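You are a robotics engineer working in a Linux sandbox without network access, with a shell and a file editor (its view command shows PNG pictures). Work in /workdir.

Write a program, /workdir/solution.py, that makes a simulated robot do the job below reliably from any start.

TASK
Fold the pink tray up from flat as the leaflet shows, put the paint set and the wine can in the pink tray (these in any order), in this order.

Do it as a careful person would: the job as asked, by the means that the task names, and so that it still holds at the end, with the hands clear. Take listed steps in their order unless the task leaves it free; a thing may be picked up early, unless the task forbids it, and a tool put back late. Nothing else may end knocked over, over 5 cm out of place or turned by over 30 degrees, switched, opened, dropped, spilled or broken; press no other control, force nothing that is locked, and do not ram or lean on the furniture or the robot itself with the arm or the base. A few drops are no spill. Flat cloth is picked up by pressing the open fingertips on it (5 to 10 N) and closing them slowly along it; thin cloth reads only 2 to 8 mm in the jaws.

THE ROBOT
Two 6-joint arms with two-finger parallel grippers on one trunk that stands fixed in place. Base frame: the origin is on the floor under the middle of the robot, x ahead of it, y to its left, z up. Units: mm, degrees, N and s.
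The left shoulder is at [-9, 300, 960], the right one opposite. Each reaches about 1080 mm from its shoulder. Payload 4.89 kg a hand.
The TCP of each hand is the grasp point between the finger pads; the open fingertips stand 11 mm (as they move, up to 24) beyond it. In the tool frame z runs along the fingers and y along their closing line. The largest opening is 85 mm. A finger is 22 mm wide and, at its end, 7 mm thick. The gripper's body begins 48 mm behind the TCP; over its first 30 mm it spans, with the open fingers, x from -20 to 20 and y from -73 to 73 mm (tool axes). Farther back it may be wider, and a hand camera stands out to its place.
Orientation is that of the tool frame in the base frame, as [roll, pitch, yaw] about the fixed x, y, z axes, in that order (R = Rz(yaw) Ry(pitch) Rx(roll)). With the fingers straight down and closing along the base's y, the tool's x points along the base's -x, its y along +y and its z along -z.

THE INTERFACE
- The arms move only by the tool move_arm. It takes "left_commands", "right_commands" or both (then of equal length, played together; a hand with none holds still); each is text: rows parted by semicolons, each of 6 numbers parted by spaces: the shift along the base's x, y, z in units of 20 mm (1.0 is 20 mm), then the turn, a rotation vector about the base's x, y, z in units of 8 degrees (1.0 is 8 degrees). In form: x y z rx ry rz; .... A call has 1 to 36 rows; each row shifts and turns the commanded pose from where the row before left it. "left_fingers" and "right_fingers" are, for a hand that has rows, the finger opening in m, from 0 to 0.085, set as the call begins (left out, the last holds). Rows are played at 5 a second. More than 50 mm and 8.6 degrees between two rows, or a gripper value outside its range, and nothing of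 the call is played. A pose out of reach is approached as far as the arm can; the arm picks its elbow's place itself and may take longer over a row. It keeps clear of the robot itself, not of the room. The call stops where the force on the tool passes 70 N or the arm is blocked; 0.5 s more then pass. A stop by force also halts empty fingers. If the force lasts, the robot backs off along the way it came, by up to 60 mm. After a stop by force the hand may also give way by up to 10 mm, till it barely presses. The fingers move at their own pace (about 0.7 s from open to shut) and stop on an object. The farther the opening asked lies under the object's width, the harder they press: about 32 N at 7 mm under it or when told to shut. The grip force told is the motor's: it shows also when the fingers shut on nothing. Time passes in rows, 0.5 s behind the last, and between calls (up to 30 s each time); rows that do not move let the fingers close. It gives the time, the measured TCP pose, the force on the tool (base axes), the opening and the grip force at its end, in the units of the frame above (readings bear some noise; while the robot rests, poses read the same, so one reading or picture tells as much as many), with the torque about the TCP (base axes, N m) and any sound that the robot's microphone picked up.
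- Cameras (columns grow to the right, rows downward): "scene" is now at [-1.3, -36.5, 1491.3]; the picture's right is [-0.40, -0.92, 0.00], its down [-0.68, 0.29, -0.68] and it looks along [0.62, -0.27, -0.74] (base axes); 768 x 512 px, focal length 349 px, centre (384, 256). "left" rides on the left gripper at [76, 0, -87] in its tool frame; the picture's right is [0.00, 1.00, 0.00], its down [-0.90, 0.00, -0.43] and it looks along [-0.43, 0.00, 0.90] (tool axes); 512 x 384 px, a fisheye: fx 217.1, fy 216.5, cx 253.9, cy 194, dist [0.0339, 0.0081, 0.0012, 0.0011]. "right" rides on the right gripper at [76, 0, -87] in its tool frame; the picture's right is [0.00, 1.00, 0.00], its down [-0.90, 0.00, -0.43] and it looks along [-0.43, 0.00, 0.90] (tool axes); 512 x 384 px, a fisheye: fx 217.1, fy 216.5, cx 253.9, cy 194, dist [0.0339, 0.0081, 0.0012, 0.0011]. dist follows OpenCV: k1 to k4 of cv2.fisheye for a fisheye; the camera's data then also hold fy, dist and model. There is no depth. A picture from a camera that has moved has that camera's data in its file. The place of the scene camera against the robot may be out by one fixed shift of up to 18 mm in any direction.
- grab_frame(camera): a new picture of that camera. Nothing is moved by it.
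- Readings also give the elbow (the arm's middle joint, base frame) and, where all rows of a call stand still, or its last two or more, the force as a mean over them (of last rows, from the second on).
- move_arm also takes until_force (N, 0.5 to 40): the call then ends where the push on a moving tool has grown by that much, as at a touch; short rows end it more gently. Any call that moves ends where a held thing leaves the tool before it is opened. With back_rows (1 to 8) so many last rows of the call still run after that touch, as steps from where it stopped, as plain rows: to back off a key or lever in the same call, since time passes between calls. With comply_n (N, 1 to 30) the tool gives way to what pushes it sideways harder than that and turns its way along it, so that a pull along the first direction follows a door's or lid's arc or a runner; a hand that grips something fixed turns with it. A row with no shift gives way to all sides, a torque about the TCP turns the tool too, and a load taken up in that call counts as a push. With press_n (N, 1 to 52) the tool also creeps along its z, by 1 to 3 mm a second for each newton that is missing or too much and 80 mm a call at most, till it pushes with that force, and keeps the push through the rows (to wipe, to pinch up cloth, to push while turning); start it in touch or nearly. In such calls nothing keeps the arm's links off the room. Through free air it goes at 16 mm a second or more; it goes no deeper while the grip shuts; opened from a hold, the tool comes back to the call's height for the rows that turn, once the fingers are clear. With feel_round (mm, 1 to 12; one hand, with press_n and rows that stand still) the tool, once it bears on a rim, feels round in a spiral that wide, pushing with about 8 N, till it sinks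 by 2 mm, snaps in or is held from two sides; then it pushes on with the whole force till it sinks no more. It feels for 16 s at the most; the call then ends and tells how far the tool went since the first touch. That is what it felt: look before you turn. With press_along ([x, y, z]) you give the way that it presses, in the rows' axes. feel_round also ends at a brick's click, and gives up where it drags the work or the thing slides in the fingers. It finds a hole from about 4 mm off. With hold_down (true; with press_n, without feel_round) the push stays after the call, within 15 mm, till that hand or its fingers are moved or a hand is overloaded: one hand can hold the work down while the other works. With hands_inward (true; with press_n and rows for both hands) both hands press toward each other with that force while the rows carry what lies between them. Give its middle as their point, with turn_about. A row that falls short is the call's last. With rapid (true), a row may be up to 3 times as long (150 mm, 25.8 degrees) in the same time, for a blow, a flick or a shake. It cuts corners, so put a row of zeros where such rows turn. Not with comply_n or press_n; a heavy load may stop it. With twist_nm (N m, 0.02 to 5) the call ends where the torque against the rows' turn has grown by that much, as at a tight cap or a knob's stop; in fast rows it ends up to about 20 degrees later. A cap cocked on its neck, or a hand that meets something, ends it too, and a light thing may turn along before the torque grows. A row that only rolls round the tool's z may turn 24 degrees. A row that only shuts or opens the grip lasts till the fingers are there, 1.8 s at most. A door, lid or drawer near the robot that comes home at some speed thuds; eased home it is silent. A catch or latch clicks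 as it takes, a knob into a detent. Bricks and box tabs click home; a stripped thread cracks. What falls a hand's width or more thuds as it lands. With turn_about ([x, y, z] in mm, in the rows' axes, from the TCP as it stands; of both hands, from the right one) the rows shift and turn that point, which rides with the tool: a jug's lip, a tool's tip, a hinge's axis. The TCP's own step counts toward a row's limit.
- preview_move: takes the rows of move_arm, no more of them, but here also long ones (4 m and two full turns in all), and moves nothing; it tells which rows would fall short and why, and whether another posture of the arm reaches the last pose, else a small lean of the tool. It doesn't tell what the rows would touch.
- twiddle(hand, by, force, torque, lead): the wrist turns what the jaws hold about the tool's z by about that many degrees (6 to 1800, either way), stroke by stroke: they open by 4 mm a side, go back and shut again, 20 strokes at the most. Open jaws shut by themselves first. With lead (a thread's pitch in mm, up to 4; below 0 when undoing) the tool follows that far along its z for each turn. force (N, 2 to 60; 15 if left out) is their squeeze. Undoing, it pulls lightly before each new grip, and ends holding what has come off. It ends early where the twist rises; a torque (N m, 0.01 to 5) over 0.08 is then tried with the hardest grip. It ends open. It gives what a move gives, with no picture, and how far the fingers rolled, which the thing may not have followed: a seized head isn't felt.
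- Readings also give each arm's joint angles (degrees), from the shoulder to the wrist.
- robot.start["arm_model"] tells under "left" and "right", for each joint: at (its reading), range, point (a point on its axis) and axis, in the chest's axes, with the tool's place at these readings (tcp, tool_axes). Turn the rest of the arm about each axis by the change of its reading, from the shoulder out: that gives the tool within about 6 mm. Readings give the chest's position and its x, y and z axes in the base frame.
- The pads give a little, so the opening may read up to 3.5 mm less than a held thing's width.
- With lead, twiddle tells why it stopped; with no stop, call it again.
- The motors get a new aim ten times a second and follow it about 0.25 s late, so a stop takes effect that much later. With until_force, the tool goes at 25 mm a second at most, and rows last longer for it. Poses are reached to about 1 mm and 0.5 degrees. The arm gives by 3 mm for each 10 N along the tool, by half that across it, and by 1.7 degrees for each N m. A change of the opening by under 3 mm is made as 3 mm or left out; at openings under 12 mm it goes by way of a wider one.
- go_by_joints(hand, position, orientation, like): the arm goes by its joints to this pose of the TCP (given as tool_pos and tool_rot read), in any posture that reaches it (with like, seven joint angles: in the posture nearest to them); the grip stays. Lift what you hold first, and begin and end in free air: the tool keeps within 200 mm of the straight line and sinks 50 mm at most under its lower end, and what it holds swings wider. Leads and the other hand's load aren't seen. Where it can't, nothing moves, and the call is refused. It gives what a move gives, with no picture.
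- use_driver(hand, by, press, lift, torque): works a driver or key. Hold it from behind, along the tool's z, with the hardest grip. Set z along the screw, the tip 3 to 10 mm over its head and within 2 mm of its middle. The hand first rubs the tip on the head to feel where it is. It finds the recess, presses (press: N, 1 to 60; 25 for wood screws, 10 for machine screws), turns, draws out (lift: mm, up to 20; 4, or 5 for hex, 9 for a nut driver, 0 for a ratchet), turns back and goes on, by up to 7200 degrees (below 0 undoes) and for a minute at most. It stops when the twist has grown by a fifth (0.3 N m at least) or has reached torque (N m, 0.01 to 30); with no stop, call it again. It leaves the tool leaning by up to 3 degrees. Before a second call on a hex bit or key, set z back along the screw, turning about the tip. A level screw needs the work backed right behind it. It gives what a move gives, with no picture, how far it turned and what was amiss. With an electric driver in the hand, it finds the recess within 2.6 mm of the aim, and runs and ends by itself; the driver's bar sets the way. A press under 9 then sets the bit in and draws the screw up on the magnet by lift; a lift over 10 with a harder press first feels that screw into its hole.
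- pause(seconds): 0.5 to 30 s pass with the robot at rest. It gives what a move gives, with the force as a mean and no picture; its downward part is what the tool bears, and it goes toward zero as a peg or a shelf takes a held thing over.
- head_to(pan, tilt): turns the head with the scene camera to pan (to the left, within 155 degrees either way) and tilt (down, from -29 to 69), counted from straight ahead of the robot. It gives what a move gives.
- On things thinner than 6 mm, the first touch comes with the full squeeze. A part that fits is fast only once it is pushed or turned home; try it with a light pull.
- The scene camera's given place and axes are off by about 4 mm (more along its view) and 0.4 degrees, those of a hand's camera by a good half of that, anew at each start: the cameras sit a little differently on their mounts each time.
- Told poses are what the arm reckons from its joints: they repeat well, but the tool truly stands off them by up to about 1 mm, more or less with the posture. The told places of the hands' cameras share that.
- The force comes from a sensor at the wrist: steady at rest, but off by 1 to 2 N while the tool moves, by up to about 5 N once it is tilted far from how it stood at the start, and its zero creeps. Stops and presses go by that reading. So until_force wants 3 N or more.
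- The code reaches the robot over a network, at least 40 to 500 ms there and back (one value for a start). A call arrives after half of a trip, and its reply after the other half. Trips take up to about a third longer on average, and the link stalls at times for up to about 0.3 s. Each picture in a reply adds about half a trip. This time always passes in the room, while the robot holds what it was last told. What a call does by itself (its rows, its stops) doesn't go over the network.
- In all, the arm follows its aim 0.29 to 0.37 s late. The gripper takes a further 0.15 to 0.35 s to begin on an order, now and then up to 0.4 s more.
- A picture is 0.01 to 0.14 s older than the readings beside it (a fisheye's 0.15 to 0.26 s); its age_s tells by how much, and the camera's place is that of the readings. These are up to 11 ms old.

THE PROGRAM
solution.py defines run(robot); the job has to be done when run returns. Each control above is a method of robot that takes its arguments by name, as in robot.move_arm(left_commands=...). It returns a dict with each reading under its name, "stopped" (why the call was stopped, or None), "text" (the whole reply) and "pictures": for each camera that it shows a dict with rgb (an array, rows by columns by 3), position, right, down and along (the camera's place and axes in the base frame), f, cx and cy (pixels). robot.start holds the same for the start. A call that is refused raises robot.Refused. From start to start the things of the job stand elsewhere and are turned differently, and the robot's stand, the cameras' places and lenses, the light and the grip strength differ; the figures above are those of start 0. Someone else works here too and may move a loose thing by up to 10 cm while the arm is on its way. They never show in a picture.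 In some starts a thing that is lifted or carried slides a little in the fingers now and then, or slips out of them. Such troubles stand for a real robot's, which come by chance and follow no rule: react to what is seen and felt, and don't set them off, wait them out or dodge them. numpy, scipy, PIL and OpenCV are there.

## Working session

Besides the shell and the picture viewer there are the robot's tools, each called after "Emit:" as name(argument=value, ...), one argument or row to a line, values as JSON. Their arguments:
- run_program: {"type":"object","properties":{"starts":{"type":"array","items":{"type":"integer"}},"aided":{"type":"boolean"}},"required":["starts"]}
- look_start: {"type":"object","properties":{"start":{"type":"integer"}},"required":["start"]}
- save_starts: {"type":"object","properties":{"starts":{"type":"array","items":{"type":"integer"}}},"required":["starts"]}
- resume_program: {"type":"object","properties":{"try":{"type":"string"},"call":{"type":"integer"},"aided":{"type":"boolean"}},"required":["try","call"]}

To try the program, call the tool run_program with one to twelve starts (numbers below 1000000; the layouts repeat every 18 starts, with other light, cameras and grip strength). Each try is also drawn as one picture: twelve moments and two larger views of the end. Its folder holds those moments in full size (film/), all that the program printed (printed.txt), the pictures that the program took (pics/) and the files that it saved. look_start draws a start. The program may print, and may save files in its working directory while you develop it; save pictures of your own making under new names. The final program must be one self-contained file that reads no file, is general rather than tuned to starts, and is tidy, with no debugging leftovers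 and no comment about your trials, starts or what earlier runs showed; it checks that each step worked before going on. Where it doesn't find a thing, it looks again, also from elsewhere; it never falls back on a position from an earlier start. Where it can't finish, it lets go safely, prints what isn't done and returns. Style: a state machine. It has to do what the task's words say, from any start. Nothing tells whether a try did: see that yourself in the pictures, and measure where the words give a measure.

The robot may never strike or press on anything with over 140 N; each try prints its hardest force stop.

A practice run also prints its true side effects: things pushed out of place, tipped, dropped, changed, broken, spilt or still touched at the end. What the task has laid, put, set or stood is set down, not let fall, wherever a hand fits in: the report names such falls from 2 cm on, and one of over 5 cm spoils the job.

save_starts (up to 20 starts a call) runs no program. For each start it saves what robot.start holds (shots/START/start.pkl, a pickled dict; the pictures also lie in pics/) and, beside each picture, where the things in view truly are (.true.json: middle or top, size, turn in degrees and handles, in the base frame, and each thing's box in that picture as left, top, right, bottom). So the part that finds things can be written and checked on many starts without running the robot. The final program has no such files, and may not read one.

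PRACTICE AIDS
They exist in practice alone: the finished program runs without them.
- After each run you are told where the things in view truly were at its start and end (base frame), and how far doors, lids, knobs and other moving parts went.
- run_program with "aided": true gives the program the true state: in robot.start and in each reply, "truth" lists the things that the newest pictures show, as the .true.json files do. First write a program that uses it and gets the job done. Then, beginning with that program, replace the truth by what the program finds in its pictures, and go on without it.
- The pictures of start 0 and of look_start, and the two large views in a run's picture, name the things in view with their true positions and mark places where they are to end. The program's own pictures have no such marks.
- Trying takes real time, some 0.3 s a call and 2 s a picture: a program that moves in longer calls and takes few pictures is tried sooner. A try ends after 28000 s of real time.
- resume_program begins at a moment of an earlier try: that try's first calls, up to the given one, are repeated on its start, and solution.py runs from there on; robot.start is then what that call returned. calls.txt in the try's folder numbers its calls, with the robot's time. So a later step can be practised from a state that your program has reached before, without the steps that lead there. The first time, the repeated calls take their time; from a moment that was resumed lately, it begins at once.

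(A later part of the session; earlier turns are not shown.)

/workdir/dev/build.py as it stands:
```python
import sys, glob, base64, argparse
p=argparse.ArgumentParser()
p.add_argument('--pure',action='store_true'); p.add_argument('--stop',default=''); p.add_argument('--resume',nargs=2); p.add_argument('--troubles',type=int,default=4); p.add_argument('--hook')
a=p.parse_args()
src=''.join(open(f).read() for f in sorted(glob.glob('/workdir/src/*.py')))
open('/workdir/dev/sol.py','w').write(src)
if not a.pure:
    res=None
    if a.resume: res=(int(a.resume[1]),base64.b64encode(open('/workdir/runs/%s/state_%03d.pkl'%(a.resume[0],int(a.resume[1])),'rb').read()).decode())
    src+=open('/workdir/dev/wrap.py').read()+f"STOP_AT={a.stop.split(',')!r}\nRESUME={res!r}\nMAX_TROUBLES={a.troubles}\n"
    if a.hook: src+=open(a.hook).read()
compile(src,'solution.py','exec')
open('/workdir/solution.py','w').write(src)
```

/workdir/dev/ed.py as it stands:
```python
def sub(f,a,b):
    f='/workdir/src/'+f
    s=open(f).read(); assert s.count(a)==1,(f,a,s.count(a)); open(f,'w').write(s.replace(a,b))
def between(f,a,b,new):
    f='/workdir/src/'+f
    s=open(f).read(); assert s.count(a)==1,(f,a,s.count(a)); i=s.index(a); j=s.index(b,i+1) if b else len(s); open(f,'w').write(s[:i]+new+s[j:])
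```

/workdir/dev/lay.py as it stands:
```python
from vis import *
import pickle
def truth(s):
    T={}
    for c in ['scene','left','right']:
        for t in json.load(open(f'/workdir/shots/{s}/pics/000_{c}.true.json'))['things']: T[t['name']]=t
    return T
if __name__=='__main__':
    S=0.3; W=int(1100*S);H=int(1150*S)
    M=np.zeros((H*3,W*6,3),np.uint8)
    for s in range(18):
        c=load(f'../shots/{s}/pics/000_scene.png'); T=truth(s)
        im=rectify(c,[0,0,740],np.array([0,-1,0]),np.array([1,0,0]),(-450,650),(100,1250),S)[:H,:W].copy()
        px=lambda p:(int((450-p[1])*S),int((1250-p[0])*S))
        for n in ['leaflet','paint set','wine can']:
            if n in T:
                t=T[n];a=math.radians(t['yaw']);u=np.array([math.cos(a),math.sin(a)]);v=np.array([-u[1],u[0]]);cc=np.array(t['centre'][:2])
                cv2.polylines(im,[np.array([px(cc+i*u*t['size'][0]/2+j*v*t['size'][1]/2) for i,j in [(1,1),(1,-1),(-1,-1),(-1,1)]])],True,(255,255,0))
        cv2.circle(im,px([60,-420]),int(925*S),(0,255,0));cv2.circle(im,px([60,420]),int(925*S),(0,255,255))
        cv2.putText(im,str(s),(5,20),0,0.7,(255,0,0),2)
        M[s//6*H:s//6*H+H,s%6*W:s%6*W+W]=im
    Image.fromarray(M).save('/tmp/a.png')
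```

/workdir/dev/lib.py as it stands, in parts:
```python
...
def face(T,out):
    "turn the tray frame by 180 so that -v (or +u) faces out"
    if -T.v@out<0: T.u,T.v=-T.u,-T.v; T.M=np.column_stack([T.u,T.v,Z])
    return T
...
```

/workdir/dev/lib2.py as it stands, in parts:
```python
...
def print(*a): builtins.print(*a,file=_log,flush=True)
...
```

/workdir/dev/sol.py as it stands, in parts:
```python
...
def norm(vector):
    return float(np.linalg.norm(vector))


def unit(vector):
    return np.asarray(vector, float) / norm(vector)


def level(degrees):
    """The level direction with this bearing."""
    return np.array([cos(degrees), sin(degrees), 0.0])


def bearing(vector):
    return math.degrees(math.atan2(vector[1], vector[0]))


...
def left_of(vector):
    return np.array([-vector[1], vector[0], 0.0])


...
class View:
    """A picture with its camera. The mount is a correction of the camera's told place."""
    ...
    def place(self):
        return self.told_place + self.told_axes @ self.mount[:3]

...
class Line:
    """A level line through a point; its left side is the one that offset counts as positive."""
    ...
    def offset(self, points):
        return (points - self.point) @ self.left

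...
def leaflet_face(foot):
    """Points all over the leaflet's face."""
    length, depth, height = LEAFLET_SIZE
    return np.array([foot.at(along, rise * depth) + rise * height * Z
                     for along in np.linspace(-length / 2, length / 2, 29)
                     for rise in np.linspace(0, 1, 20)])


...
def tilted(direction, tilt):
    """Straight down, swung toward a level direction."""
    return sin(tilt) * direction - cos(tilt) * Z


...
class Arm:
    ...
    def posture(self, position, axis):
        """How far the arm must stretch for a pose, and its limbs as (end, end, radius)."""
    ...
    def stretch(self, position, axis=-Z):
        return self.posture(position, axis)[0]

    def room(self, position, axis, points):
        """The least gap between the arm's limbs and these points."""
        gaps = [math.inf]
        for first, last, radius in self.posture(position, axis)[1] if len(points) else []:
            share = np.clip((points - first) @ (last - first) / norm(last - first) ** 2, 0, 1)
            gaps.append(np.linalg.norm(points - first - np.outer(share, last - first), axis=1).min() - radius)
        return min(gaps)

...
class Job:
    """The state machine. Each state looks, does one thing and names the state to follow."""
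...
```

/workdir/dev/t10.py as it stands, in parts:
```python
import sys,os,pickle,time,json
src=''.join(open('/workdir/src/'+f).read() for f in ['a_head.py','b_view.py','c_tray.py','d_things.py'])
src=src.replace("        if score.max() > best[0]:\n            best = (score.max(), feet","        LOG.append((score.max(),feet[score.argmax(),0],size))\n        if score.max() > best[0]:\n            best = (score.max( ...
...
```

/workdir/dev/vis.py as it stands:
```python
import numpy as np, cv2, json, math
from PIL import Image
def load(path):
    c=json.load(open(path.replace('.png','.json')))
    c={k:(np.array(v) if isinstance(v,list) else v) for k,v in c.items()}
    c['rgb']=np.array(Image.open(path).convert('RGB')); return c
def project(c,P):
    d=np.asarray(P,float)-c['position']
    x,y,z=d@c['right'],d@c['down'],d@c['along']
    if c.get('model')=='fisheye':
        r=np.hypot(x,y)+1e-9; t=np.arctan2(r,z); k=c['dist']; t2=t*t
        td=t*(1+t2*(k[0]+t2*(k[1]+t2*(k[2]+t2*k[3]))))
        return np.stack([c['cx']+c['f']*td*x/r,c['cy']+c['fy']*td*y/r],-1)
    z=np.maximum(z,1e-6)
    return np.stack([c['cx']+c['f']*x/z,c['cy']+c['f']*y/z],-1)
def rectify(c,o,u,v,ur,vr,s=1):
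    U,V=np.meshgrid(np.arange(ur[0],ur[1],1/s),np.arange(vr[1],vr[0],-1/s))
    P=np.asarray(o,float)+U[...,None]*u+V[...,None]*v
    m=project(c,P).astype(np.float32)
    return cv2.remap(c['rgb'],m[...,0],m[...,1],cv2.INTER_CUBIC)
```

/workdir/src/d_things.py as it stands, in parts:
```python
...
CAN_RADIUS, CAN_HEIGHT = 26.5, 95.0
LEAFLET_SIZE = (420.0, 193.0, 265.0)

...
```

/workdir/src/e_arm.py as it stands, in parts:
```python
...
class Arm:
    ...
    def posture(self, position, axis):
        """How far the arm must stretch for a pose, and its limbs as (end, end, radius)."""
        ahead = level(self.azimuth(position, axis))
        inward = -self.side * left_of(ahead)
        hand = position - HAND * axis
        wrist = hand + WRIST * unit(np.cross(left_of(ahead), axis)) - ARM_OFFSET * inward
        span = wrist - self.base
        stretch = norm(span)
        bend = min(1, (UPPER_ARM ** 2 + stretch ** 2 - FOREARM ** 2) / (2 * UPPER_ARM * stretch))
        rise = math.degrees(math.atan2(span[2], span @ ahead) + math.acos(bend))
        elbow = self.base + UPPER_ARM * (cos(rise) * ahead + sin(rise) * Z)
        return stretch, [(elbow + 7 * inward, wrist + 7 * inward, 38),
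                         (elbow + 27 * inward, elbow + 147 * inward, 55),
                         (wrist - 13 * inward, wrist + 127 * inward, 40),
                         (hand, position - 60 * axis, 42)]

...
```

```bash
cd /workdir; echo == 13; awk '/STATE load_can/,/STATE check/' runs/030_start13/log.txt | grep -vE "fit match|grab_frame|TRUE|READ" | cut -c1-170 | sed -n '16,50p'; echo == 14;  awk '/STATE load_paint/,/STATE load_can/' runs/030_start14/log.txt | grep -vE "fit match|grab_frame|TRUE|READ" | cut -c1-170 | head -24; echo == 1; awk '/STATE load_can/,/STATE check/' runs/030_start1/log.txt | grep -E "CAN |TRUTH|locate_can/fly" | cut -c1-130 | head -12
```

```text
== 13
STATE load_can after call 217 t563
   #218 t566 look/view_from_above/fly r 8 [669.2, -110.8, 910.6] [180.0, 0.0, -180.0] F [-0.0, 0.0, 1.0] g 85.1 j6 15  
  CANGRIP 0.8s right [23.0, 18.0, 0.0]
   #220 t570 load_can/locate_can/fly r 7 [825.6, -94.3, 910.8] [-180.0, 25.0, -157.0] F [1.0, 1.0, -0.0] g 85.1 j6 -10  
  CAN 0.1s [945.0, -43.0, 741.0] true ([945.0, -43.0, 787.0], 153.0)
  CANGRIP 0.8s right [23.0, 18.0, 0.0]
   #222 t574 load_can/locate_can/fly r 6 [888.1, -67.0, 854.8] [-180.0, 18.0, -157.0] F [0.0, 0.0, 2.0] g 85.1 j6 -9  
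  CAN 0.1s [945.0, -43.0, 741.0] true ([945.0, -43.0, 787.0], 153.0)
   #224 t577 HOOK/load_can/move r 9 [945.8, -43.4, 814.2] [-180.0, 18.0, -157.0] F [-0.0, 1.0, 0.0] g 85.1 j6 -8  
   #225 t579 load_can/take/grip r 1 [945.9, -43.5, 814.5] [-180.0, 18.0, -157.0] F [0.0, 0.0, 1.0] g 52.8 j6 -8  
   #226 t583 load_can/put_in_tray/move r 20 [765.3, -53.3, 837.2] [180.0, 18.0, -157.0] F [0.0, 1.0, -1.0] g 32.8 j6 -5  STOP stopped in row 12 (right hand): the held thi
      TRUTH moved wine can [945.0, -43.0, 787.0] -> [827.0, -44.0, 787.0] yaw 130.0 tilt 0
TROUBLE the right hand stopped in row 12 (right hand): the held thing left the tool; the commanded pose is now the measured one
   #227 t587 clear_hands/let_go/probe r 15 [765.3, -53.2, 766.4] [180.0, 18.0, -157.0] F [2.0, 1.0, 3.0] g 0.0 j6 -5  
   #228 t588 clear_hands/let_go/move r 4 [745.7, -61.5, 833.1] [180.0, 18.0, -157.0] F [1.0, 0.0, 0.0] g 0.0 j6 -6  
   #229 t591 clear_hands/stand_by/fly r 9 [613.4, -311.8, 911.4] [180.0, 0.0, 180.0] F [-0.0, 0.0, 0.0] g 85.1 j6 -3  
STATE load_can after call 229 t591
   #230 t594 look/view_from_above/fly r 7 [669.6, -111.2, 910.8] [-180.0, -0.0, -180.0] F [-1.0, -0.0, 1.0] g 85.1 j6 15  
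  CANGRIP 0.8s right [23.0, 18.0, 0.0]
   #232 t597 load_can/locate_can/fly r 7 [826.3, -94.0, 911.0] [180.0, 25.0, -157.0] F [-0.0, 1.0, 0.0] g 85.1 j6 -9  
  CAN 0.1s [829.0, -46.0, 741.0] true ([827.0, -44.0, 787.0], 130.0)
  CANGRIP 0.9s right [26.0, 10.0, 0.0]
   #234 t601 load_can/locate_can/fly r 6 [773.3, -73.1, 856.4] [180.0, 10.0, -154.0] F [1.0, -0.0, 1.0] g 85.1 j6 -10  
  CAN 0.1s [827.0, -46.0, 741.0] true ([827.0, -44.0, 787.0], 130.0)
   #236 t604 HOOK/load_can/move r 9 [827.9, -45.8, 814.4] [180.0, 10.0, -154.0] F [-0.0, -0.0, 1.0] g 85.1 j6 -9  
   #237 t607 load_can/take/grip r 1 [827.8, -45.8, 814.7] [180.0, 10.0, -154.0] F [-0.0, -0.0, 1.0] g 52.8 j6 -9  
      TRUTH moved wine can [827.0, -44.0, 787.0] -> [828.0, -46.0, 787.0] yaw 130.0 tilt 0
   #238 t610 load_can/put_in_tray/move r 14 [613.2, -61.4, 891.2] [-180.0, 10.0, -144.0] F [0.0, 0.0, -0.0] g 52.8 j6 -15  
      TRUTH moved wine can [828.0, -46.0, 787.0] -> [613.0, -61.0, 864.0] yaw 139.0 tilt 0
   #239 t613 put_in_tray/set_down/move r 5 [613.2, -61.2, 839.7] [-180.0, 10.0, -144.0] F [-0.0, 1.0, -1.0] g 52.8 j6 -15  
      TRUTH moved wine can [613.0, -61.0, 864.0] -> [613.0, -61.0, 813.0] yaw 139.0 tilt 0
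   #240 t616 put_in_tray/set_down/probe r 16 [613.4, -60.6, 816.8] [-180.0, 10.0, -144.0] F [0.0, 0.0, -1.0] g 52.8 j6 -15  STOP stopped in row 12 (right hand): the force
      TRUTH moved wine can [613.0, -61.0, 813.0] -> [613.0, -61.0, 789.0] yaw 139.0 tilt 0
   #241 t618 HOOK/load_can/grip r 1 [613.5, -60.5, 817.0] [-180.0, 10.0, -144.0] F [-0.0, -0.0, 1.0] g 85.1 j6 -15  
   #242 t620 HOOK/load_can/move r 6 [604.9, -67.1, 921.0] [-180.0, 10.0, -144.0] F [0.0, 0.0, 1.0] g 85.1 j6 -16  
== 14
STATE load_paint_set after call 201 t473
  PAINT 0.4s None true ([390.0, -216.0, 758.0], 73.0)
   #202 t476 load_paint_set/locate_paint_set/fly r 10 [390.2, -216.4, 890.2] [-180.0, 0.0, -108.0] F [-0.0, 0.0, 0.0] g 84.7 j6 -60  
  PAINT 0.7s ([390.0, -216.0, 740.0], 72) true ([390.0, -216.0, 758.0], 73.0)
   #204 t479 load_paint_set/locate_paint_set/fly r 5 [389.3, -216.9, 845.1] [-180.0, 0.0, -108.0] F [-0.0, -0.0, 0.0] g 84.7 j6 -60  
  PAINT 0.8s ([390.0, -216.0, 740.0], 72) true ([390.0, -216.0, 758.0], 73.0)
   #206 t481 HOOK/load_paint_set/fly r 3 [389.2, -216.7, 802.0] [-180.0, 0.0, -108.0] F [-0.0, 0.0, 0.0] g 84.7 j6 -60  
      TRUTH moved paint set [390.0, -216.0, 758.0] -> [342.0, -165.0, 758.0] yaw 73.0 tilt 0
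   #207 t483 HOOK/load_paint_set/probe r 7 [389.0, -216.7, 786.7] [-180.0, 0.0, -108.0] F [-0.0, 0.0, 1.0] g 85.1 j6 -60  STOP stopped in row 5 (right hand): the force on
TROUBLE the fingers came down on the paint set
   #208 t484 clear_hands/let_go/grip r 1 [389.1, -216.6, 786.9] [-180.0, 0.0, -108.0] F [-0.0, 0.0, 1.0] g 85.1 j6 -60  
   #209 t485 clear_hands/let_go/move r 4 [389.3, -216.9, 857.0] [-180.0, 0.0, -108.0] F [-0.0, -0.0, -0.0] g 84.7 j6 -60  
   #210 t488 clear_hands/stand_by/fly r 10 [684.2, -359.3, 909.5] [180.0, 0.0, -180.0] F [-0.0, 0.0, -0.0] g 84.7 j6 -7  
STATE load_paint_set after call 210 t488
   #211 t490 look/view_from_above/fly r 7 [739.0, -157.9, 910.4] [-180.0, 0.0, -180.0] F [0.0, -0.0, -0.0] g 84.7 j6 10  
  PAINT 0.4s None true ([342.0, -165.0, 758.0], 73.0)
   #213 t494 load_paint_set/locate_paint_set/fly r 10 [389.1, -215.9, 890.0] [-180.0, 0.0, -108.0] F [-0.0, 0.0, -0.0] g 84.7 j6 -60  
  PAINT 0.8s ([344.0, -166.0, 740.0], 72) true ([342.0, -165.0, 758.0], 73.0)
   #215 t496 load_paint_set/locate_paint_set/fly r 6 [343.3, -165.2, 845.0] [-180.0, 0.0, -108.0] F [0.0, -0.0, 0.0] g 84.7 j6 -50  
  PAINT 0.8s ([342.0, -165.0, 740.0], 72) true ([342.0, -165.0, 758.0], 73.0)
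   #217 t499 HOOK/load_paint_set/fly r 3 [342.0, -164.6, 802.7] [-180.0, 0.0, -108.0] F [-0.0, -0.0, 0.0] g 84.7 j6 -50  
   #218 t501 HOOK/load_paint_set/probe r 7 [343.0, -165.7, 769.0] [-180.0, 0.0, -108.0] F [0.0, -1.0, 0.0] g 84.7 j6 -50  
   #219 t503 load_paint_set/take/grip r 1 [343.1, -165.7, 769.2] [-180.0, 0.0, -108.0] F [-0.0, -0.0, 0.0] g 34.8 j6 -50  
   #220 t508 load_paint_set/put_in_tray/move r 22 [684.8, -191.3, 846.6] [-180.0, 0.0, -179.0] F [-0.0, -0.0, -1.0] g 34.8 j6 7  
== 1
   #211 t546 load_can/locate_can/fly r 8 [928.7, -388.1, 910.5] [180.0, 25.0, -178.0] F [0.0, 0.0, 0.0] g 85.1 j6 -9  
  CAN 0.1s [1059.0, -383.0, 740.0] true ([1057.0, -383.0, 787.0], 116.0)
   #213 t549 load_can/locate_can/fly r 6 [997.1, -385.0, 855.3] [180.0, 30.0, -178.0] F [1.0, 0.0, 0.0] g 85.1 j6 -8  
      TRUTH moved wine can [1057.0, -383.0, 787.0] -> [1134.0, -369.0, 787.0] yaw 116.0 tilt 0
  CAN 0.1s [1136.0, -369.0, 740.0] true ([1134.0, -369.0, 787.0], 116.0)
   #215 t552 load_can/locate_can/fly r 6 [1074.4, -371.7, 855.0] [180.0, 50.0, -178.0] F [1.0, 0.0, 0.0] g 85.1 j6 -6  
  CAN 0.1s [1136.0, -368.0, 740.0] true ([1134.0, -369.0, 787.0], 116.0)
      TRUTH moved leaflet [955.0, 161.0, 873.0] -> [1346.0, -761.0, 873.0] yaw 135.0 tilt 0
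      TRUTH moved wine can [1134.0, -368.0, 787.0] -> [1055.0, -372.0, 790.0] yaw 116.0 tilt 0
      TRUTH moved wine can [1055.0, -372.0, 790.0] -> [1055.0, -372.0, 787.0] yaw 116.0 tilt 0
      TRUTH moved leaflet [1346.0, -761.0, 873.0] -> [955.0, 161.0, 873.0] yaw -27.0 tilt 0
   #225 t573 load_can/locate_can/fly r 8 [926.0, -378.3, 910.0] [180.0, 25.0, -177.0] F [1.0, 0.0, 0.0] g 85.1 j6 -9  
```

```bash
cd /workdir; python - <<'EOF'
import glob,re
for f in sorted(glob.glob('runs/0[23][09]_start*/log.txt')):
    if not ('029' in f or '030' in f): continue
    last=None;out=[];want=False
    for l in open(f):
        if l.startswith('  TRUE'):
            last=eval(l[l.index('['):l.index(']')+1]); last=[round(last[i]) for i in (0,1,3)]
            if want: out.append(f'got {last}'); want=False
        if l.startswith('  PUSH'):
            g=eval(l[l.index('['):l.index(']')+1]); out.append(f'| {last} -> {[round(g[i]) for i in (0,1,3)]} c{l.split()[-1]}'); want=True
    print(f[5:-8],*out[:6])
EOF
cat > dev/t13.py <<'EOF'
from sol import *
import pickle,re,sys
class R: pass
def mk(s):
    r=R(); r.start=pickle.load(open(f'/workdir/shots/{s}/start.pkl','rb')); return Job(r)
def true_leaflet(s):
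    from lay import truth
    t=truth(s)['leaflet']; return Line(np.r_[t['centre'][:2],740]-96.5*left_of(level(t['yaw'])),t['yaw'])
if __name__=='__main__':
  for s in (4,11,3,7):
    j=mk(s); face=leaflet_face(true_leaflet(s)); prev=None
    for l in open(f'/workdir/runs/030_start{s}/log.txt'):
        m=re.match(r'\s+#(\d+) t\d+ (\S+) l \d+ (\[.*?\]) (\[.*?\])',l)
        if m and int(m[1])>200:
            p=np.array(eval(m[3])); Rm=Rotation.from_euler('xyz',eval(m[4]),degrees=True).as_matrix()
            mid=min(j.left.room(prev[0]+(p-prev[0])*k,unit(prev[1]+(Rm[:,2]-prev[1])*k),face) for k in np.linspace(0,1,11)) if prev else 0
            print(s,m[1],m[2][-25:],round(j.left.room(p,Rm[:,2],face)),round(mid),end=' | '); prev=(p,Rm[:,2])
    print()
EOF
cd dev; python t13.py
```

```text
029_start0 | [683, -288, -58] -> [530, -369, -45] c22 got [547, -386, -45]
029_start2 | [657, -210, -31] -> [636, -286, -16] c-12 got [623, -296, -23]
029_start5 | [637, 0, 3] -> [636, -85, 0] c30 got [638, -86, 1]
030_start1 | [777, -123, -36] -> [709, -191, -45] c103 got [707, -189, -45]
030_start11 | [659, -28, 0] -> [657, -86, 0] c20 got [658, -86, 0]
030_start13 | [586, -61, 34] -> [636, -186, 0] c33 got [611, -189, 3]
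030_start14 | [664, -141, -5] -> [665, -234, 0] c19 got [666, -235, 0]
030_start16 | [695, -141, 23] -> [714, -234, 0] c73 got [703, -237, 2]
030_start17 | [680, 31, -42] -> [630, -86, -16] c-26 got [635, -90, -18]
030_start3 | [691, 52, 10] -> [701, -85, 0] c82 got [699, -85, 0]
030_start4 | [696, -11, -17] -> [675, -134, 0] c44 got [687, -135, 0]
030_start6 | [746, -159, 33] -> [767, -285, 16] c-22 got [800, -298, 28] | [800, -298, 28] -> [800, -293, 16] c-48 got [818, -304, 25]
030_start7 | [740, -53, 16] -> [748, -137, 0] c62 got [743, -136, 2]
030_start8 | [762, 10, 27] -> [793, -84, 0] c31 got [762, 10, 27] | [762, 10, 27] -> [793, -84, 0] c30 got [762, 10, 27] | [762, 10, 27] -> [793, -84, 0] c31 got [762, 10, 27]
030_start9 | [726, -87, -42] -> [675, -185, -16] c13 got [696, -142, -23] | [696, -142, -23] -> [686, -185, -16] c21 got [688, -185, -17]
4 209 load_can/locate_can/fly 93 0 | 4 212 load_can/locate_can/fly 57 57 | 4 214 HOOK/load_can/move 43 43 | 4 215 load_can/take/grip 43 43 | 4 216 load_can/put_in_tray/move 110 43 | 4 217 put_in_tray/set_down/move 79 79 | 4 218 ut_in_tray/set_down/probe 67 67 | 4 219 HOOK/load_can/grip 67 67 | 4 220 HOOK/load_can/move 113 67 | 4 221 look/park_left/fly 110 106 | 
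11 209 load_can/locate_can/fly 100 0 | 11 212 load_can/locate_can/fly 27 27 | 11 214 HOOK/load_can/move 8 8 | 11 215 load_can/take/grip 8 8 | 11 216 HOOK/load_can/move 30 8 | 11 217 HOOK/load_can/probe 29 29 | 11 218 HOOK/load_can/grip 29 29 | 11 219 HOOK/load_can/move 97 29 | 11 220 look/park_left/fly 128 97 | 
3 209 load_can/locate_can/fly 105 0 | 3 212 load_can/locate_can/fly 56 56 | 3 214 HOOK/load_can/move 37 37 | 3 215 load_can/take/grip 37 37 | 3 216 load_can/put_in_tray/move 164 37 | 3 217 put_in_tray/set_down/move 134 134 | 3 218 ut_in_tray/set_down/probe 119 119 | 3 219 HOOK/load_can/grip 119 119 | 3 220 HOOK/load_can/move 169 119 | 3 221 look/park_left/fly 190 169 | 
7 209 load_can/locate_can/fly 129 0 | 7 212 load_can/locate_can/fly 72 72 | 7 214 HOOK/load_can/move 38 38 | 7 215 load_can/take/grip 38 38 | 7 216 load_can/put_in_tray/move 156 38 | 7 217 put_in_tray/set_down/move 127 127 | 7 218 ut_in_tray/set_down/probe 113 113 | 7 219 HOOK/load_can/grip 113 113 | 7 220 HOOK/load_can/move 162 113 | 7 221 look/park_left/fly 156 156 | 
```

```bash
cd /workdir; ls runs/030_start11/film | tr '\n' ' '; python - <<'EOF'
import glob
from PIL import Image
import numpy as np
a=[]
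for s in (4,11):
    fs=sorted(glob.glob(f'runs/030_start{s}/pics/*_left.png'))[-2:]
    a+= [np.array(Image.open(f).convert('RGB')) for f in fs]
sc=sorted(glob.glob('runs/030_start11/pics/*_scene.png'))[1]
im=np.array(Image.open(sc).convert('RGB').resize((1152,768)))
Image.fromarray(np.hstack([np.vstack([a[1],a[3]]),im])).save('/tmp/a.png')
EOF
```

```text
00_0s.png 01_23s.png 02_42s.png 03_81s.png 04_109s.png 05_137s.png 06_173s.png 07_206s.png 08_267s.png 09_372s.png 10_462s.png 11_546s.png 
```

View /tmp/a.png

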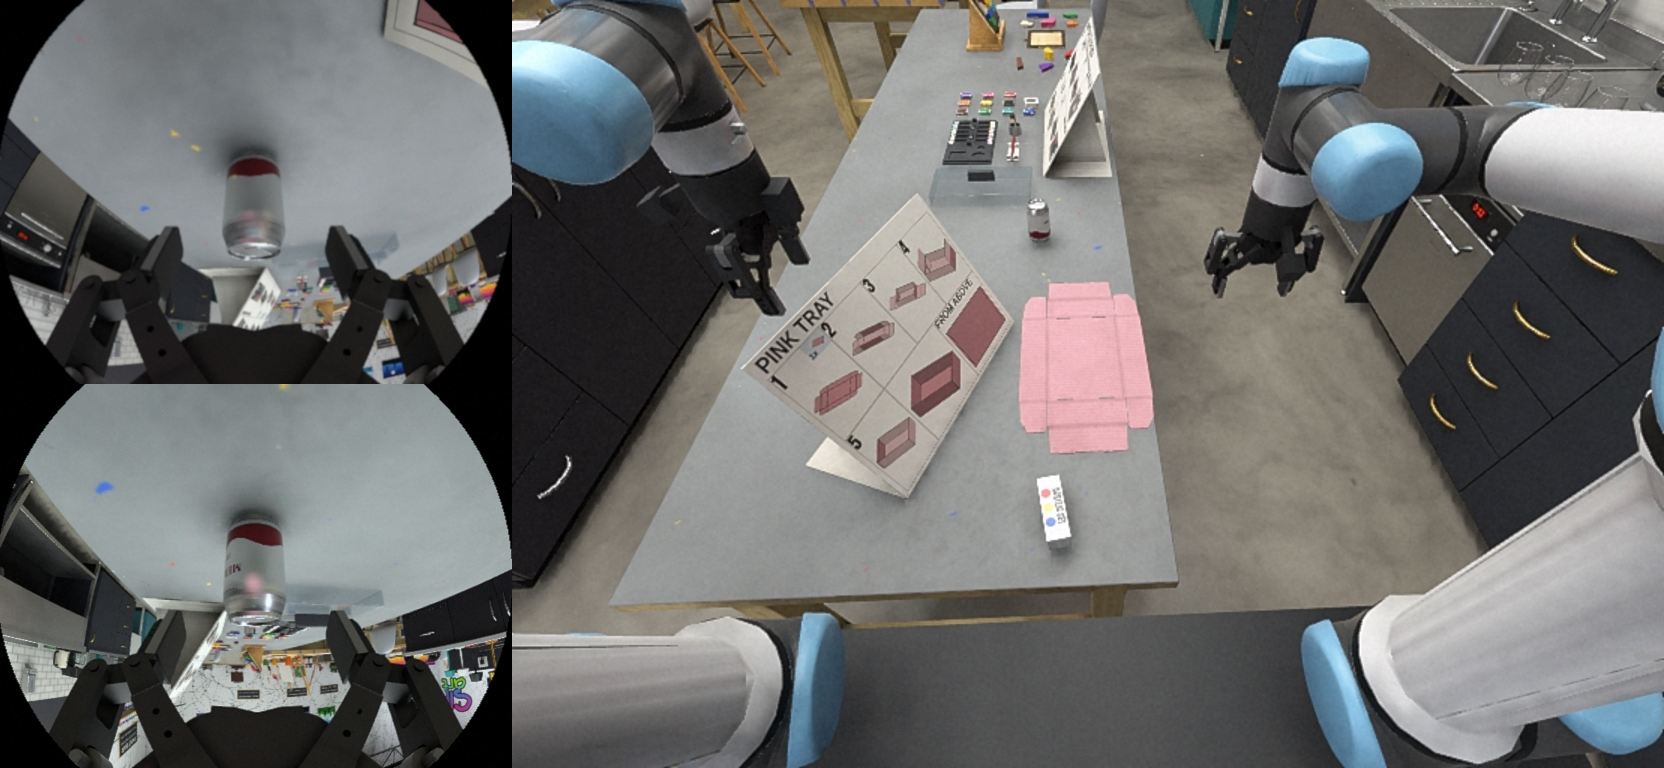

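```bash
cd /workdir/dev; cat > t14.py <<'EOF'
from sol import *
from vis import load
from t13 import true_leaflet
import glob
v=View(load(sorted(glob.glob('/workdir/runs/030_start11/pics/*_scene.png'))[1]))
L=true_leaflet(11)
def back(px,z):
    px=(np.array(px)-[512,0])/1.5
    d=v.told_axes@np.array([(px[0]-v.data['cx'])/v.data['f'],(px[1]-v.data['cy'])/v.data['f'],1])
    p=v.place+d*(z-v.place[2])/d[2]; return np.round([(p-L.point)@L.along,L.offset(p)])
print('foot',back((907,497),742),back((1014,322),742),'base',back((807,463),742))
for z in (990,1005,1020): print(z,back((742,368),z),back((919,194),z))
EOF
python t14.py
```

```text
foot [-198.   13.] [227.  11.] base [-196.  207.]
990 [-189.  184.] [254. 180.]
1005 [-197.  167.] [232. 163.]
1020 [-205.  150.] [211. 146.]
```

```bash
cd /workdir/dev; python - <<'EOF'
from ed import *
sub('d_things.py',"LEAFLET_SIZE = (420.0, 193.0, 265.0)","LEAFLET_SIZE = (420.0, 153.0, 265.0)    # its length, how far it leans back, and its height")
EOF
python build.py; python t13.py | tr '|' '\n' | grep -E " 21[46] "; cat > t15.py <<'EOF'
from t13 import *
from lay import truth
for s in (3,4,7,8,11,16):
    j=mk(s); face=leaflet_face(true_leaflet(s))[::2]; can=np.r_[truth(s)['wine can']['centre'][:2],740]
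    print('layout',s)
    for arm in (j.right,j.left):
        out=[]
        for short in (0,8,16,21,26):
            best=None
            for tilt in range(10,80,3):
                for swing in range(-40,61,5):
                    h=bearing(can-arm.base)+swing; ax=tilted(level(h),tilt); p=can+76*Z-short*level(h)
                    st=arm.stretch(p,ax)
                    if arm is j.left:
                        if st<813:
                            r=arm.room(p,ax,face)
                            if best is None or r>best[0]: best=(round(r),tilt,swing,round(st))
                    elif best is None or st<best[0]: best=(round(st,1),tilt,swing)
            out.append((short,best))
        print('  ',arm.name,*out)
EOF
python t15.py
```

```text
 4 214 HOOK/load_can/move 17 17 
 4 216 load_can/put_in_tray/move 80 16 
 11 214 HOOK/load_can/move -14 -14 
 11 216 HOOK/load_can/move 10 -14 
 3 214 HOOK/load_can/move 13 13 
 3 216 load_can/put_in_tray/move 139 13 
 7 214 HOOK/load_can/move 14 14 
 7 216 load_can/put_in_tray/move 131 15 
layout 3
   right (0, (848.6, 61, 0)) (8, (840.6, 61, 0)) (16, (832.6, 61, 0)) (21, (827.6, 61, 0)) (26, (822.5, 61, 0))
   left (0, (97, 43, 45, 813)) (8, (101, 40, 45, 811)) (16, (116, 43, 50, 813)) (21, (119, 43, 50, 810)) (26, (122, 40, 50, 810))
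layout 4
   right (0, (788.8, 61, 0)) (8, (780.8, 61, 0)) (16, (772.8, 61, 0)) (21, (767.8, 61, 0)) (26, (762.7, 61, 0))
   left (0, (37, 49, 35, 784)) (8, (45, 43, 35, 783)) (16, (51, 40, 35, 781)) (21, (54, 40, 35, 777)) (26, (58, 43, 40, 779))
layout 7
   right (0, (846.5, 61, 0)) (8, (838.5, 61, 0)) (16, (830.5, 61, 0)) (21, (825.4, 61, 0)) (26, (820.4, 61, 0))
   left (0, (49, 43, 40, 810)) (8, (62, 46, 45, 811)) (16, (70, 40, 45, 812)) (21, (77, 52, 50, 813)) (26, (84, 46, 50, 812))
layout 8
   right (0, (851.8, 61, 0)) (8, (843.7, 61, 0)) (16, (835.7, 61, 0)) (21, (830.7, 61, 0)) (26, (825.7, 61, 0))
   left (0, (7, 46, -35, 787)) (8, (9, 40, 30, 789)) (16, (16, 40, 30, 782)) (21, (21, 37, 30, 783)) (26, (24, 37, 30, 779))
layout 11
   right (0, (839.2, 61, 0)) (8, (831.1, 61, 0)) (16, (823.1, 61, 0)) (21, (818.1, 61, 0)) (26, (813.1, 61, 0))
   left (0, (-23, 40, -5, 810)) (8, (-18, 52, 30, 812)) (16, (-13, 49, -25, 793)) (21, (-3, 49, 35, 812)) (26, (0, 46, 35, 811))
layout 16
   right (0, (818.4, 61, 0)) (8, (810.4, 61, 0)) (16, (802.3, 61, 0)) (21, (797.3, 61, 0)) (26, (792.3, 61, 0))
   left (0, (-11, 61, -15, 795)) (8, (-11, 70, -5, 789)) (16, (-11, 76, 0, 789)) (21, (-12, 67, -5, 773)) (26, (-10, 67, -5, 768))
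```

```bash
cd /workdir/dev; cat > t16.py <<'EOF'
from t13 import *
for s in (4,11,3,7):
    j=mk(s); L=true_leaflet(s); face=leaflet_face(L)
    for l in open(f'/workdir/runs/030_start{s}/log.txt'):
        m=re.match(r'\s+#(\d+) t\d+ (\S+) l \d+ (\[.*?\]) (\[.*?\])',l)
        if m and int(m[1])==214:
            p=np.array(eval(m[3])); Rm=Rotation.from_euler('xyz',eval(m[4]),degrees=True).as_matrix()
            print(s)
            for first,last,radius in j.left.posture(p,Rm[:,2])[1][:3]:
                share=np.clip((face-first)@(last-first)/norm(last-first)**2,0,1)
                d=np.linalg.norm(face-first-np.outer(share,last-first),axis=1); k=d.argmin()
                print('   ',first.round(),last.round(),'gap',round(d[k]-radius),'share %.2f'%share[k],'along',round((face[k]-L.point)@L.along),'z',round(face[k][2]))
EOF
python t16.py; grep -n "leaflet" ../runs/030_start4/log.txt | head; sed -n '209,217p' ../runs/030_start4/calls.txt | cut -c1-150
```

```text
4
    [ 458.  313. 1062.] [829. 220. 975.] gap 18 share 0.22 along -135 z 1005
    [ 454.  293. 1062.] [ 424.  177. 1062.] gap 17 share 0.00 along -210 z 1005
    [834. 239. 975.] [800. 103. 975.] gap 18 share 0.00 along 165 z 949
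11
    [464. 290. 985.] [836. 178. 931.] gap -14 share 0.88 along 210 z 921
    [458. 271. 985.] [423. 156. 985.] gap 31 share 0.00 along -120 z 935
    [841. 197. 931.] [801.  63. 931.] gap 10 share 0.00 along 210 z 935
3
    [ 467.  354. 1064.] [841. 300. 958.] gap 33 share 1.00 along 195 z 921
    [ 464.  334. 1064.] [ 447.  216. 1064.] gap 96 share 0.00 along -180 z 991
    [844. 320. 958.] [824. 181. 958.] gap 13 share 0.00 along 195 z 935
7
    [ 470.  327. 1023.] [848. 247. 958.] gap 33 share 1.00 along 135 z 921
    [ 466.  307. 1023.] [ 441.  190. 1023.] gap 61 share 0.00 along -210 z 963
    [852. 266. 958.] [823. 129. 958.] gap 14 share 0.00 along 135 z 935
328:      TRUTH moved leaflet [674.0, 272.0, 873.0] -> [674.0, 277.0, 873.0] yaw -3.0 tilt 0
209 517.2 s move_arm
210 517.4 s grab_frame
211 520.0 s move_arm
212 522.0 s move_arm
213 522.2 s grab_frame
214 525.0 s move_arm
215 527.3 s move_arm
216 531.5 s move_arm
217 533.3 s move_arm
```

```bash
cd /workdir/dev; python - <<'EOF'
from ed import *
sub('e_arm.py',"[(elbow + 7 * inward, wrist + 7 * inward, 38),\n                         (elbow + 27 * inward, elbow + 147 * inward, 55),","[(elbow + 7 * inward, wrist + 7 * inward, 60),\n                         (elbow + 27 * inward, elbow + 147 * inward, 60),")
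EOF
python build.py; cat > t15.py <<'EOF'
from t13 import *
from lay import truth
for s in (3,4,7,8):
  for H in (76,88):
    j=mk(s); face=leaflet_face(true_leaflet(s))[::2]; can=np.r_[truth(s)['wine can']['centre'][:2],740]
    arm=j.left; out=[]
    for short in (0,8,16,22):
        best=None
        for tilt in range(10,80,3):
            for swing in range(-60,71,5):
                h=bearing(can-arm.base)+swing; ax=tilted(level(h),tilt); p=can+H*Z-short*level(h)
                st=arm.stretch(p,ax)
                if st<813:
                    r=arm.room(p,ax,face)
                    if best is None or r>best[0]: best=(round(r),tilt,swing,round(st))
        out.append((short,best))
    print(s,H,*out)
EOF
python t15.py; python - <<'EOF'
import pickle,numpy as np
s=pickle.load(open('/workdir/shots/8/start.pkl','rb'))
for k,v in s['arm_model']['left'].items(): print(k,np.round(v,2).tolist())
EOF
```

```text
3 76 (0, (90, 49, 45, 809)) (8, (97, 43, 45, 807)) (16, (103, 40, 45, 806)) (22, (108, 49, 50, 806))
3 88 (0, (96, 49, 45, 808)) (8, (102, 46, 45, 805)) (16, (108, 43, 45, 802)) (22, (112, 52, 50, 805))
4 76 (0, (16, 43, 30, 782)) (8, (23, 43, 35, 783)) (16, (29, 40, 35, 781)) (22, (33, 43, 35, 773))
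4 88 (0, (20, 46, 35, 786)) (8, (27, 46, 35, 780)) (16, (33, 43, 35, 777)) (22, (38, 40, 35, 776))
7 76 (0, (45, 43, 40, 810)) (8, (53, 49, 45, 810)) (16, (61, 46, 45, 806)) (22, (66, 46, 45, 802))
7 88 (0, (49, 46, 40, 807)) (8, (57, 52, 45, 808)) (16, (66, 49, 45, 804)) (22, (71, 46, 45, 802))
8 76 (0, (-2, 52, -35, 781)) (8, (1, 49, -40, 786)) (16, (2, 49, -40, 780)) (22, (5, 46, -45, 789))
8 88 (0, (-2, 52, -35, 781)) (8, (4, 52, -40, 783)) (16, (4, 49, -45, 789)) (22, (10, 49, -45, 785))
at [11.56, 2.53, 0.0, 96.85, 99.33, 89.98, 11.59]
range [[-170.0, 170.0], [-95.0, 112.0], [0.0, 0.0], [2.0, 164.0], [-66.0, 273.0], [-170.0, 170.0], [-175.0, 175.0]]
point [[60.0, 420.0, 0.0], [32.4, 284.8, 0.0], [32.4, 284.8, 0.0], [77.0, 409.4, 424.6], [455.9, 331.9, 360.7], [430.4, 207.5, 360.7], [528.3, 187.4, 260.6]]
axis [[0.0, 0.0, -1.0], [0.2, 0.98, 0.0], [0.0, 0.0, 0.0], [0.2, 0.98, 0.0], [-0.2, -0.98, 0.0], [0.98, -0.2, -0.0], [0.0, 0.0, 1.0]]Traceback (most recent call last):
  File "<stdin>", line 3, in <module>
    return _wrapfunc(a, 'round', decimals=decimals, out=out)
    return _wrapit(obj, method, *args, **kwds)
    result = getattr(arr, method)(*args, **kwds)
numpy._core._exceptions._UFuncOutputCastingError: Cannot cast ufunc 'multiply' output from dtype('float64') to dtype('bool') with casting rule 'same_kind'
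```

```bash
cd /workdir && ls src dev && wc -l src/* && cat src/a_head.py src/b_view.py
```

```text
dev:
build.py
e1.py
e10.py
e11.py
e12.py
e13.py
e14.py
e15.py
e16.py
e17.py
e18.py
e19.py
e2.py
e3.py
e4.py
e5.py
e6.py
e7.py
e8.py
e9.py
ed.py
ends.py
lay.py
lib.py
lib2.py
sol.py
t1.py
t10.py
t11.py
t12.py
t13.py
t14.py
t15.py
t16.py
t2.py
t3.py
t4.py
t5.py
t6.py
t7.py
t8.py
t9.py
vis.py
wrap.py

src:
a_head.py
b_view.py
c_tray.py
d_things.py
e_arm.py
f_job.py
g_load.py
   77 src/a_head.py
   71 src/b_view.py
  195 src/c_tray.py
  155 src/d_things.py
  234 src/e_arm.py
  539 src/f_job.py
  187 src/g_load.py
 1458 total
"""Fold the pink tray from its flat blank, then put the paint set and the wine can in it.

The blank is slid to the table's edge, where a finger can get under its flaps. The left hand
holds the base down while the right hand folds: both long walls, the four ears, and then each
end wall over its ears until the tabs click. Units are mm, degrees, N and s, in the base frame.
"""
import collections
import enum
import itertools
import math
import re

import cv2
import numpy as np
from scipy.optimize import least_squares
from scipy.spatial.transform import Rotation

X, Y, Z = np.eye(3)
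SIDES = (-1, 1)


class Trouble(Exception):
    """A step did not go as it should."""


# ---------------------------------------------------------------------------------- geometry

def sin(degrees):
    return math.sin(math.radians(degrees))


def cos(degrees):
    return math.cos(math.radians(degrees))


def norm(vector):
    return float(np.linalg.norm(vector))


def unit(vector):
    return np.asarray(vector, float) / norm(vector)


def level(degrees):
    """The level direction with this bearing."""
    return np.array([cos(degrees), sin(degrees), 0.0])


def bearing(vector):
    return math.degrees(math.atan2(vector[1], vector[0]))


def wrap(angle, period=360):
    return (angle + period / 2) % period - period / 2


def left_of(vector):
    return np.array([-vector[1], vector[0], 0.0])


def turned(rotation_vector):
    return Rotation.from_rotvec(rotation_vector, degrees=True).as_matrix()


def turn_between(first, second):
    """The rotation vector that takes the first orientation to the second."""
    return Rotation.from_matrix(second @ first.T).as_rotvec(degrees=True)


def along_outline(corners, step):
    """Points along a closed outline, at most a step apart."""
    corners = np.asarray(corners, float)
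    parts = [np.linspace(a, b, math.ceil(norm(b - a) / step), endpoint=False)
             for a, b in zip(corners, np.roll(corners, -1, 0))]
    return np.vstack(parts)


# ---------------------------------------------------------------------------------- pictures

class View:
    """A picture with its camera. The mount is a correction of the camera's told place."""

    def __init__(self, picture, mount=None):
        self.data = picture
        self.rgb = np.asarray(picture["rgb"], np.float32)
        self.mount = np.zeros(6) if mount is None else mount
        self.told_place = np.asarray(picture["position"], float)
        self.told_axes = np.column_stack([picture[key] for key in ("right", "down", "along")])
        self.fisheye = picture.get("model") == "fisheye"
        smooth = cv2.GaussianBlur(self.rgb, (0, 0), 0.7)
        red, green, blue = np.moveaxis(smooth + 10, 2, 0)
        self.dark = smooth.max(2) < 70
        magenta = np.log(red * blue / green ** 2)
        magenta -= np.percentile(magenta[~self.dark], 35) if (~self.dark).any() else 0
        burnt = np.clip((green - 215) / 35, 0, 1) * np.clip((red - 252) / 8, 0, 1)
        self.pink = np.clip((magenta + 0.25 * burnt - 0.08) / 0.14, 0, 1) * ~self.dark
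        self.pink = self.pink.astype(np.float32)
        self.vote = (2 * self.pink - 1) * ~self.dark

    @property
    def place(self):
        return self.told_place + self.told_axes @ self.mount[:3]

    def project(self, points):
        """The pixels at which points of the base frame are seen."""
        seen = (points - self.place) @ (self.told_axes @ turned(self.mount[3:]))
        across, depth = seen[..., :2], seen[..., 2:]
        if self.fisheye:
            radius = np.linalg.norm(across, axis=-1, keepdims=True) + 1e-9
            angle = np.arctan2(radius, depth)
            across = across / radius * angle * np.polyval([*self.data["dist"][::-1], 1], angle ** 2)
        else:
            across = across / np.maximum(depth, 1.0)
        focal = [self.data["f"], self.data.get("fy", self.data["f"])]
        return np.clip(across * focal + [self.data["cx"], self.data["cy"]] - 0.5, -4000, 4000)

    def at(self, image, points):
        """What an image of this view shows at a grid of points; zero outside the picture."""
        return sample(image, self.project(points))

    def silhouette(self, outlines, scale=1):
        """The mask of the pixels that these outlines cover."""
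        mask = np.zeros([scale * n for n in self.dark.shape], np.uint8)
        pixels = (self.project(np.vstack(outlines)) + 0.5) * scale - 0.5
        for part in np.split(pixels, np.cumsum([len(o) for o in outlines])[:-1]):
            cv2.fillPoly(mask, [np.round(part * 8).astype(np.int32)], 1, shift=3)
        return mask


def sample(image, pixels):
    pixels = np.asarray(pixels, np.float32)
    return cv2.remap(np.asarray(image, np.float32), pixels[..., 0], pixels[..., 1], cv2.INTER_LINEAR)


class Grid:
    """A square of points in a level plane; columns run along x and rows along y."""

    def __init__(self, middle, half, step):
        self.step = step
        count = int(half / step)
        self.corner = np.asarray(middle, float) - count * step * (X + Y)
        ticks = np.arange(2 * count + 1) * step
        self.points = self.corner + ticks[None, :, None] * X + ticks[:, None, None] * Y

    def cells(self, points):
        return (np.asarray(points) - self.corner)[..., :2] / self.step
```

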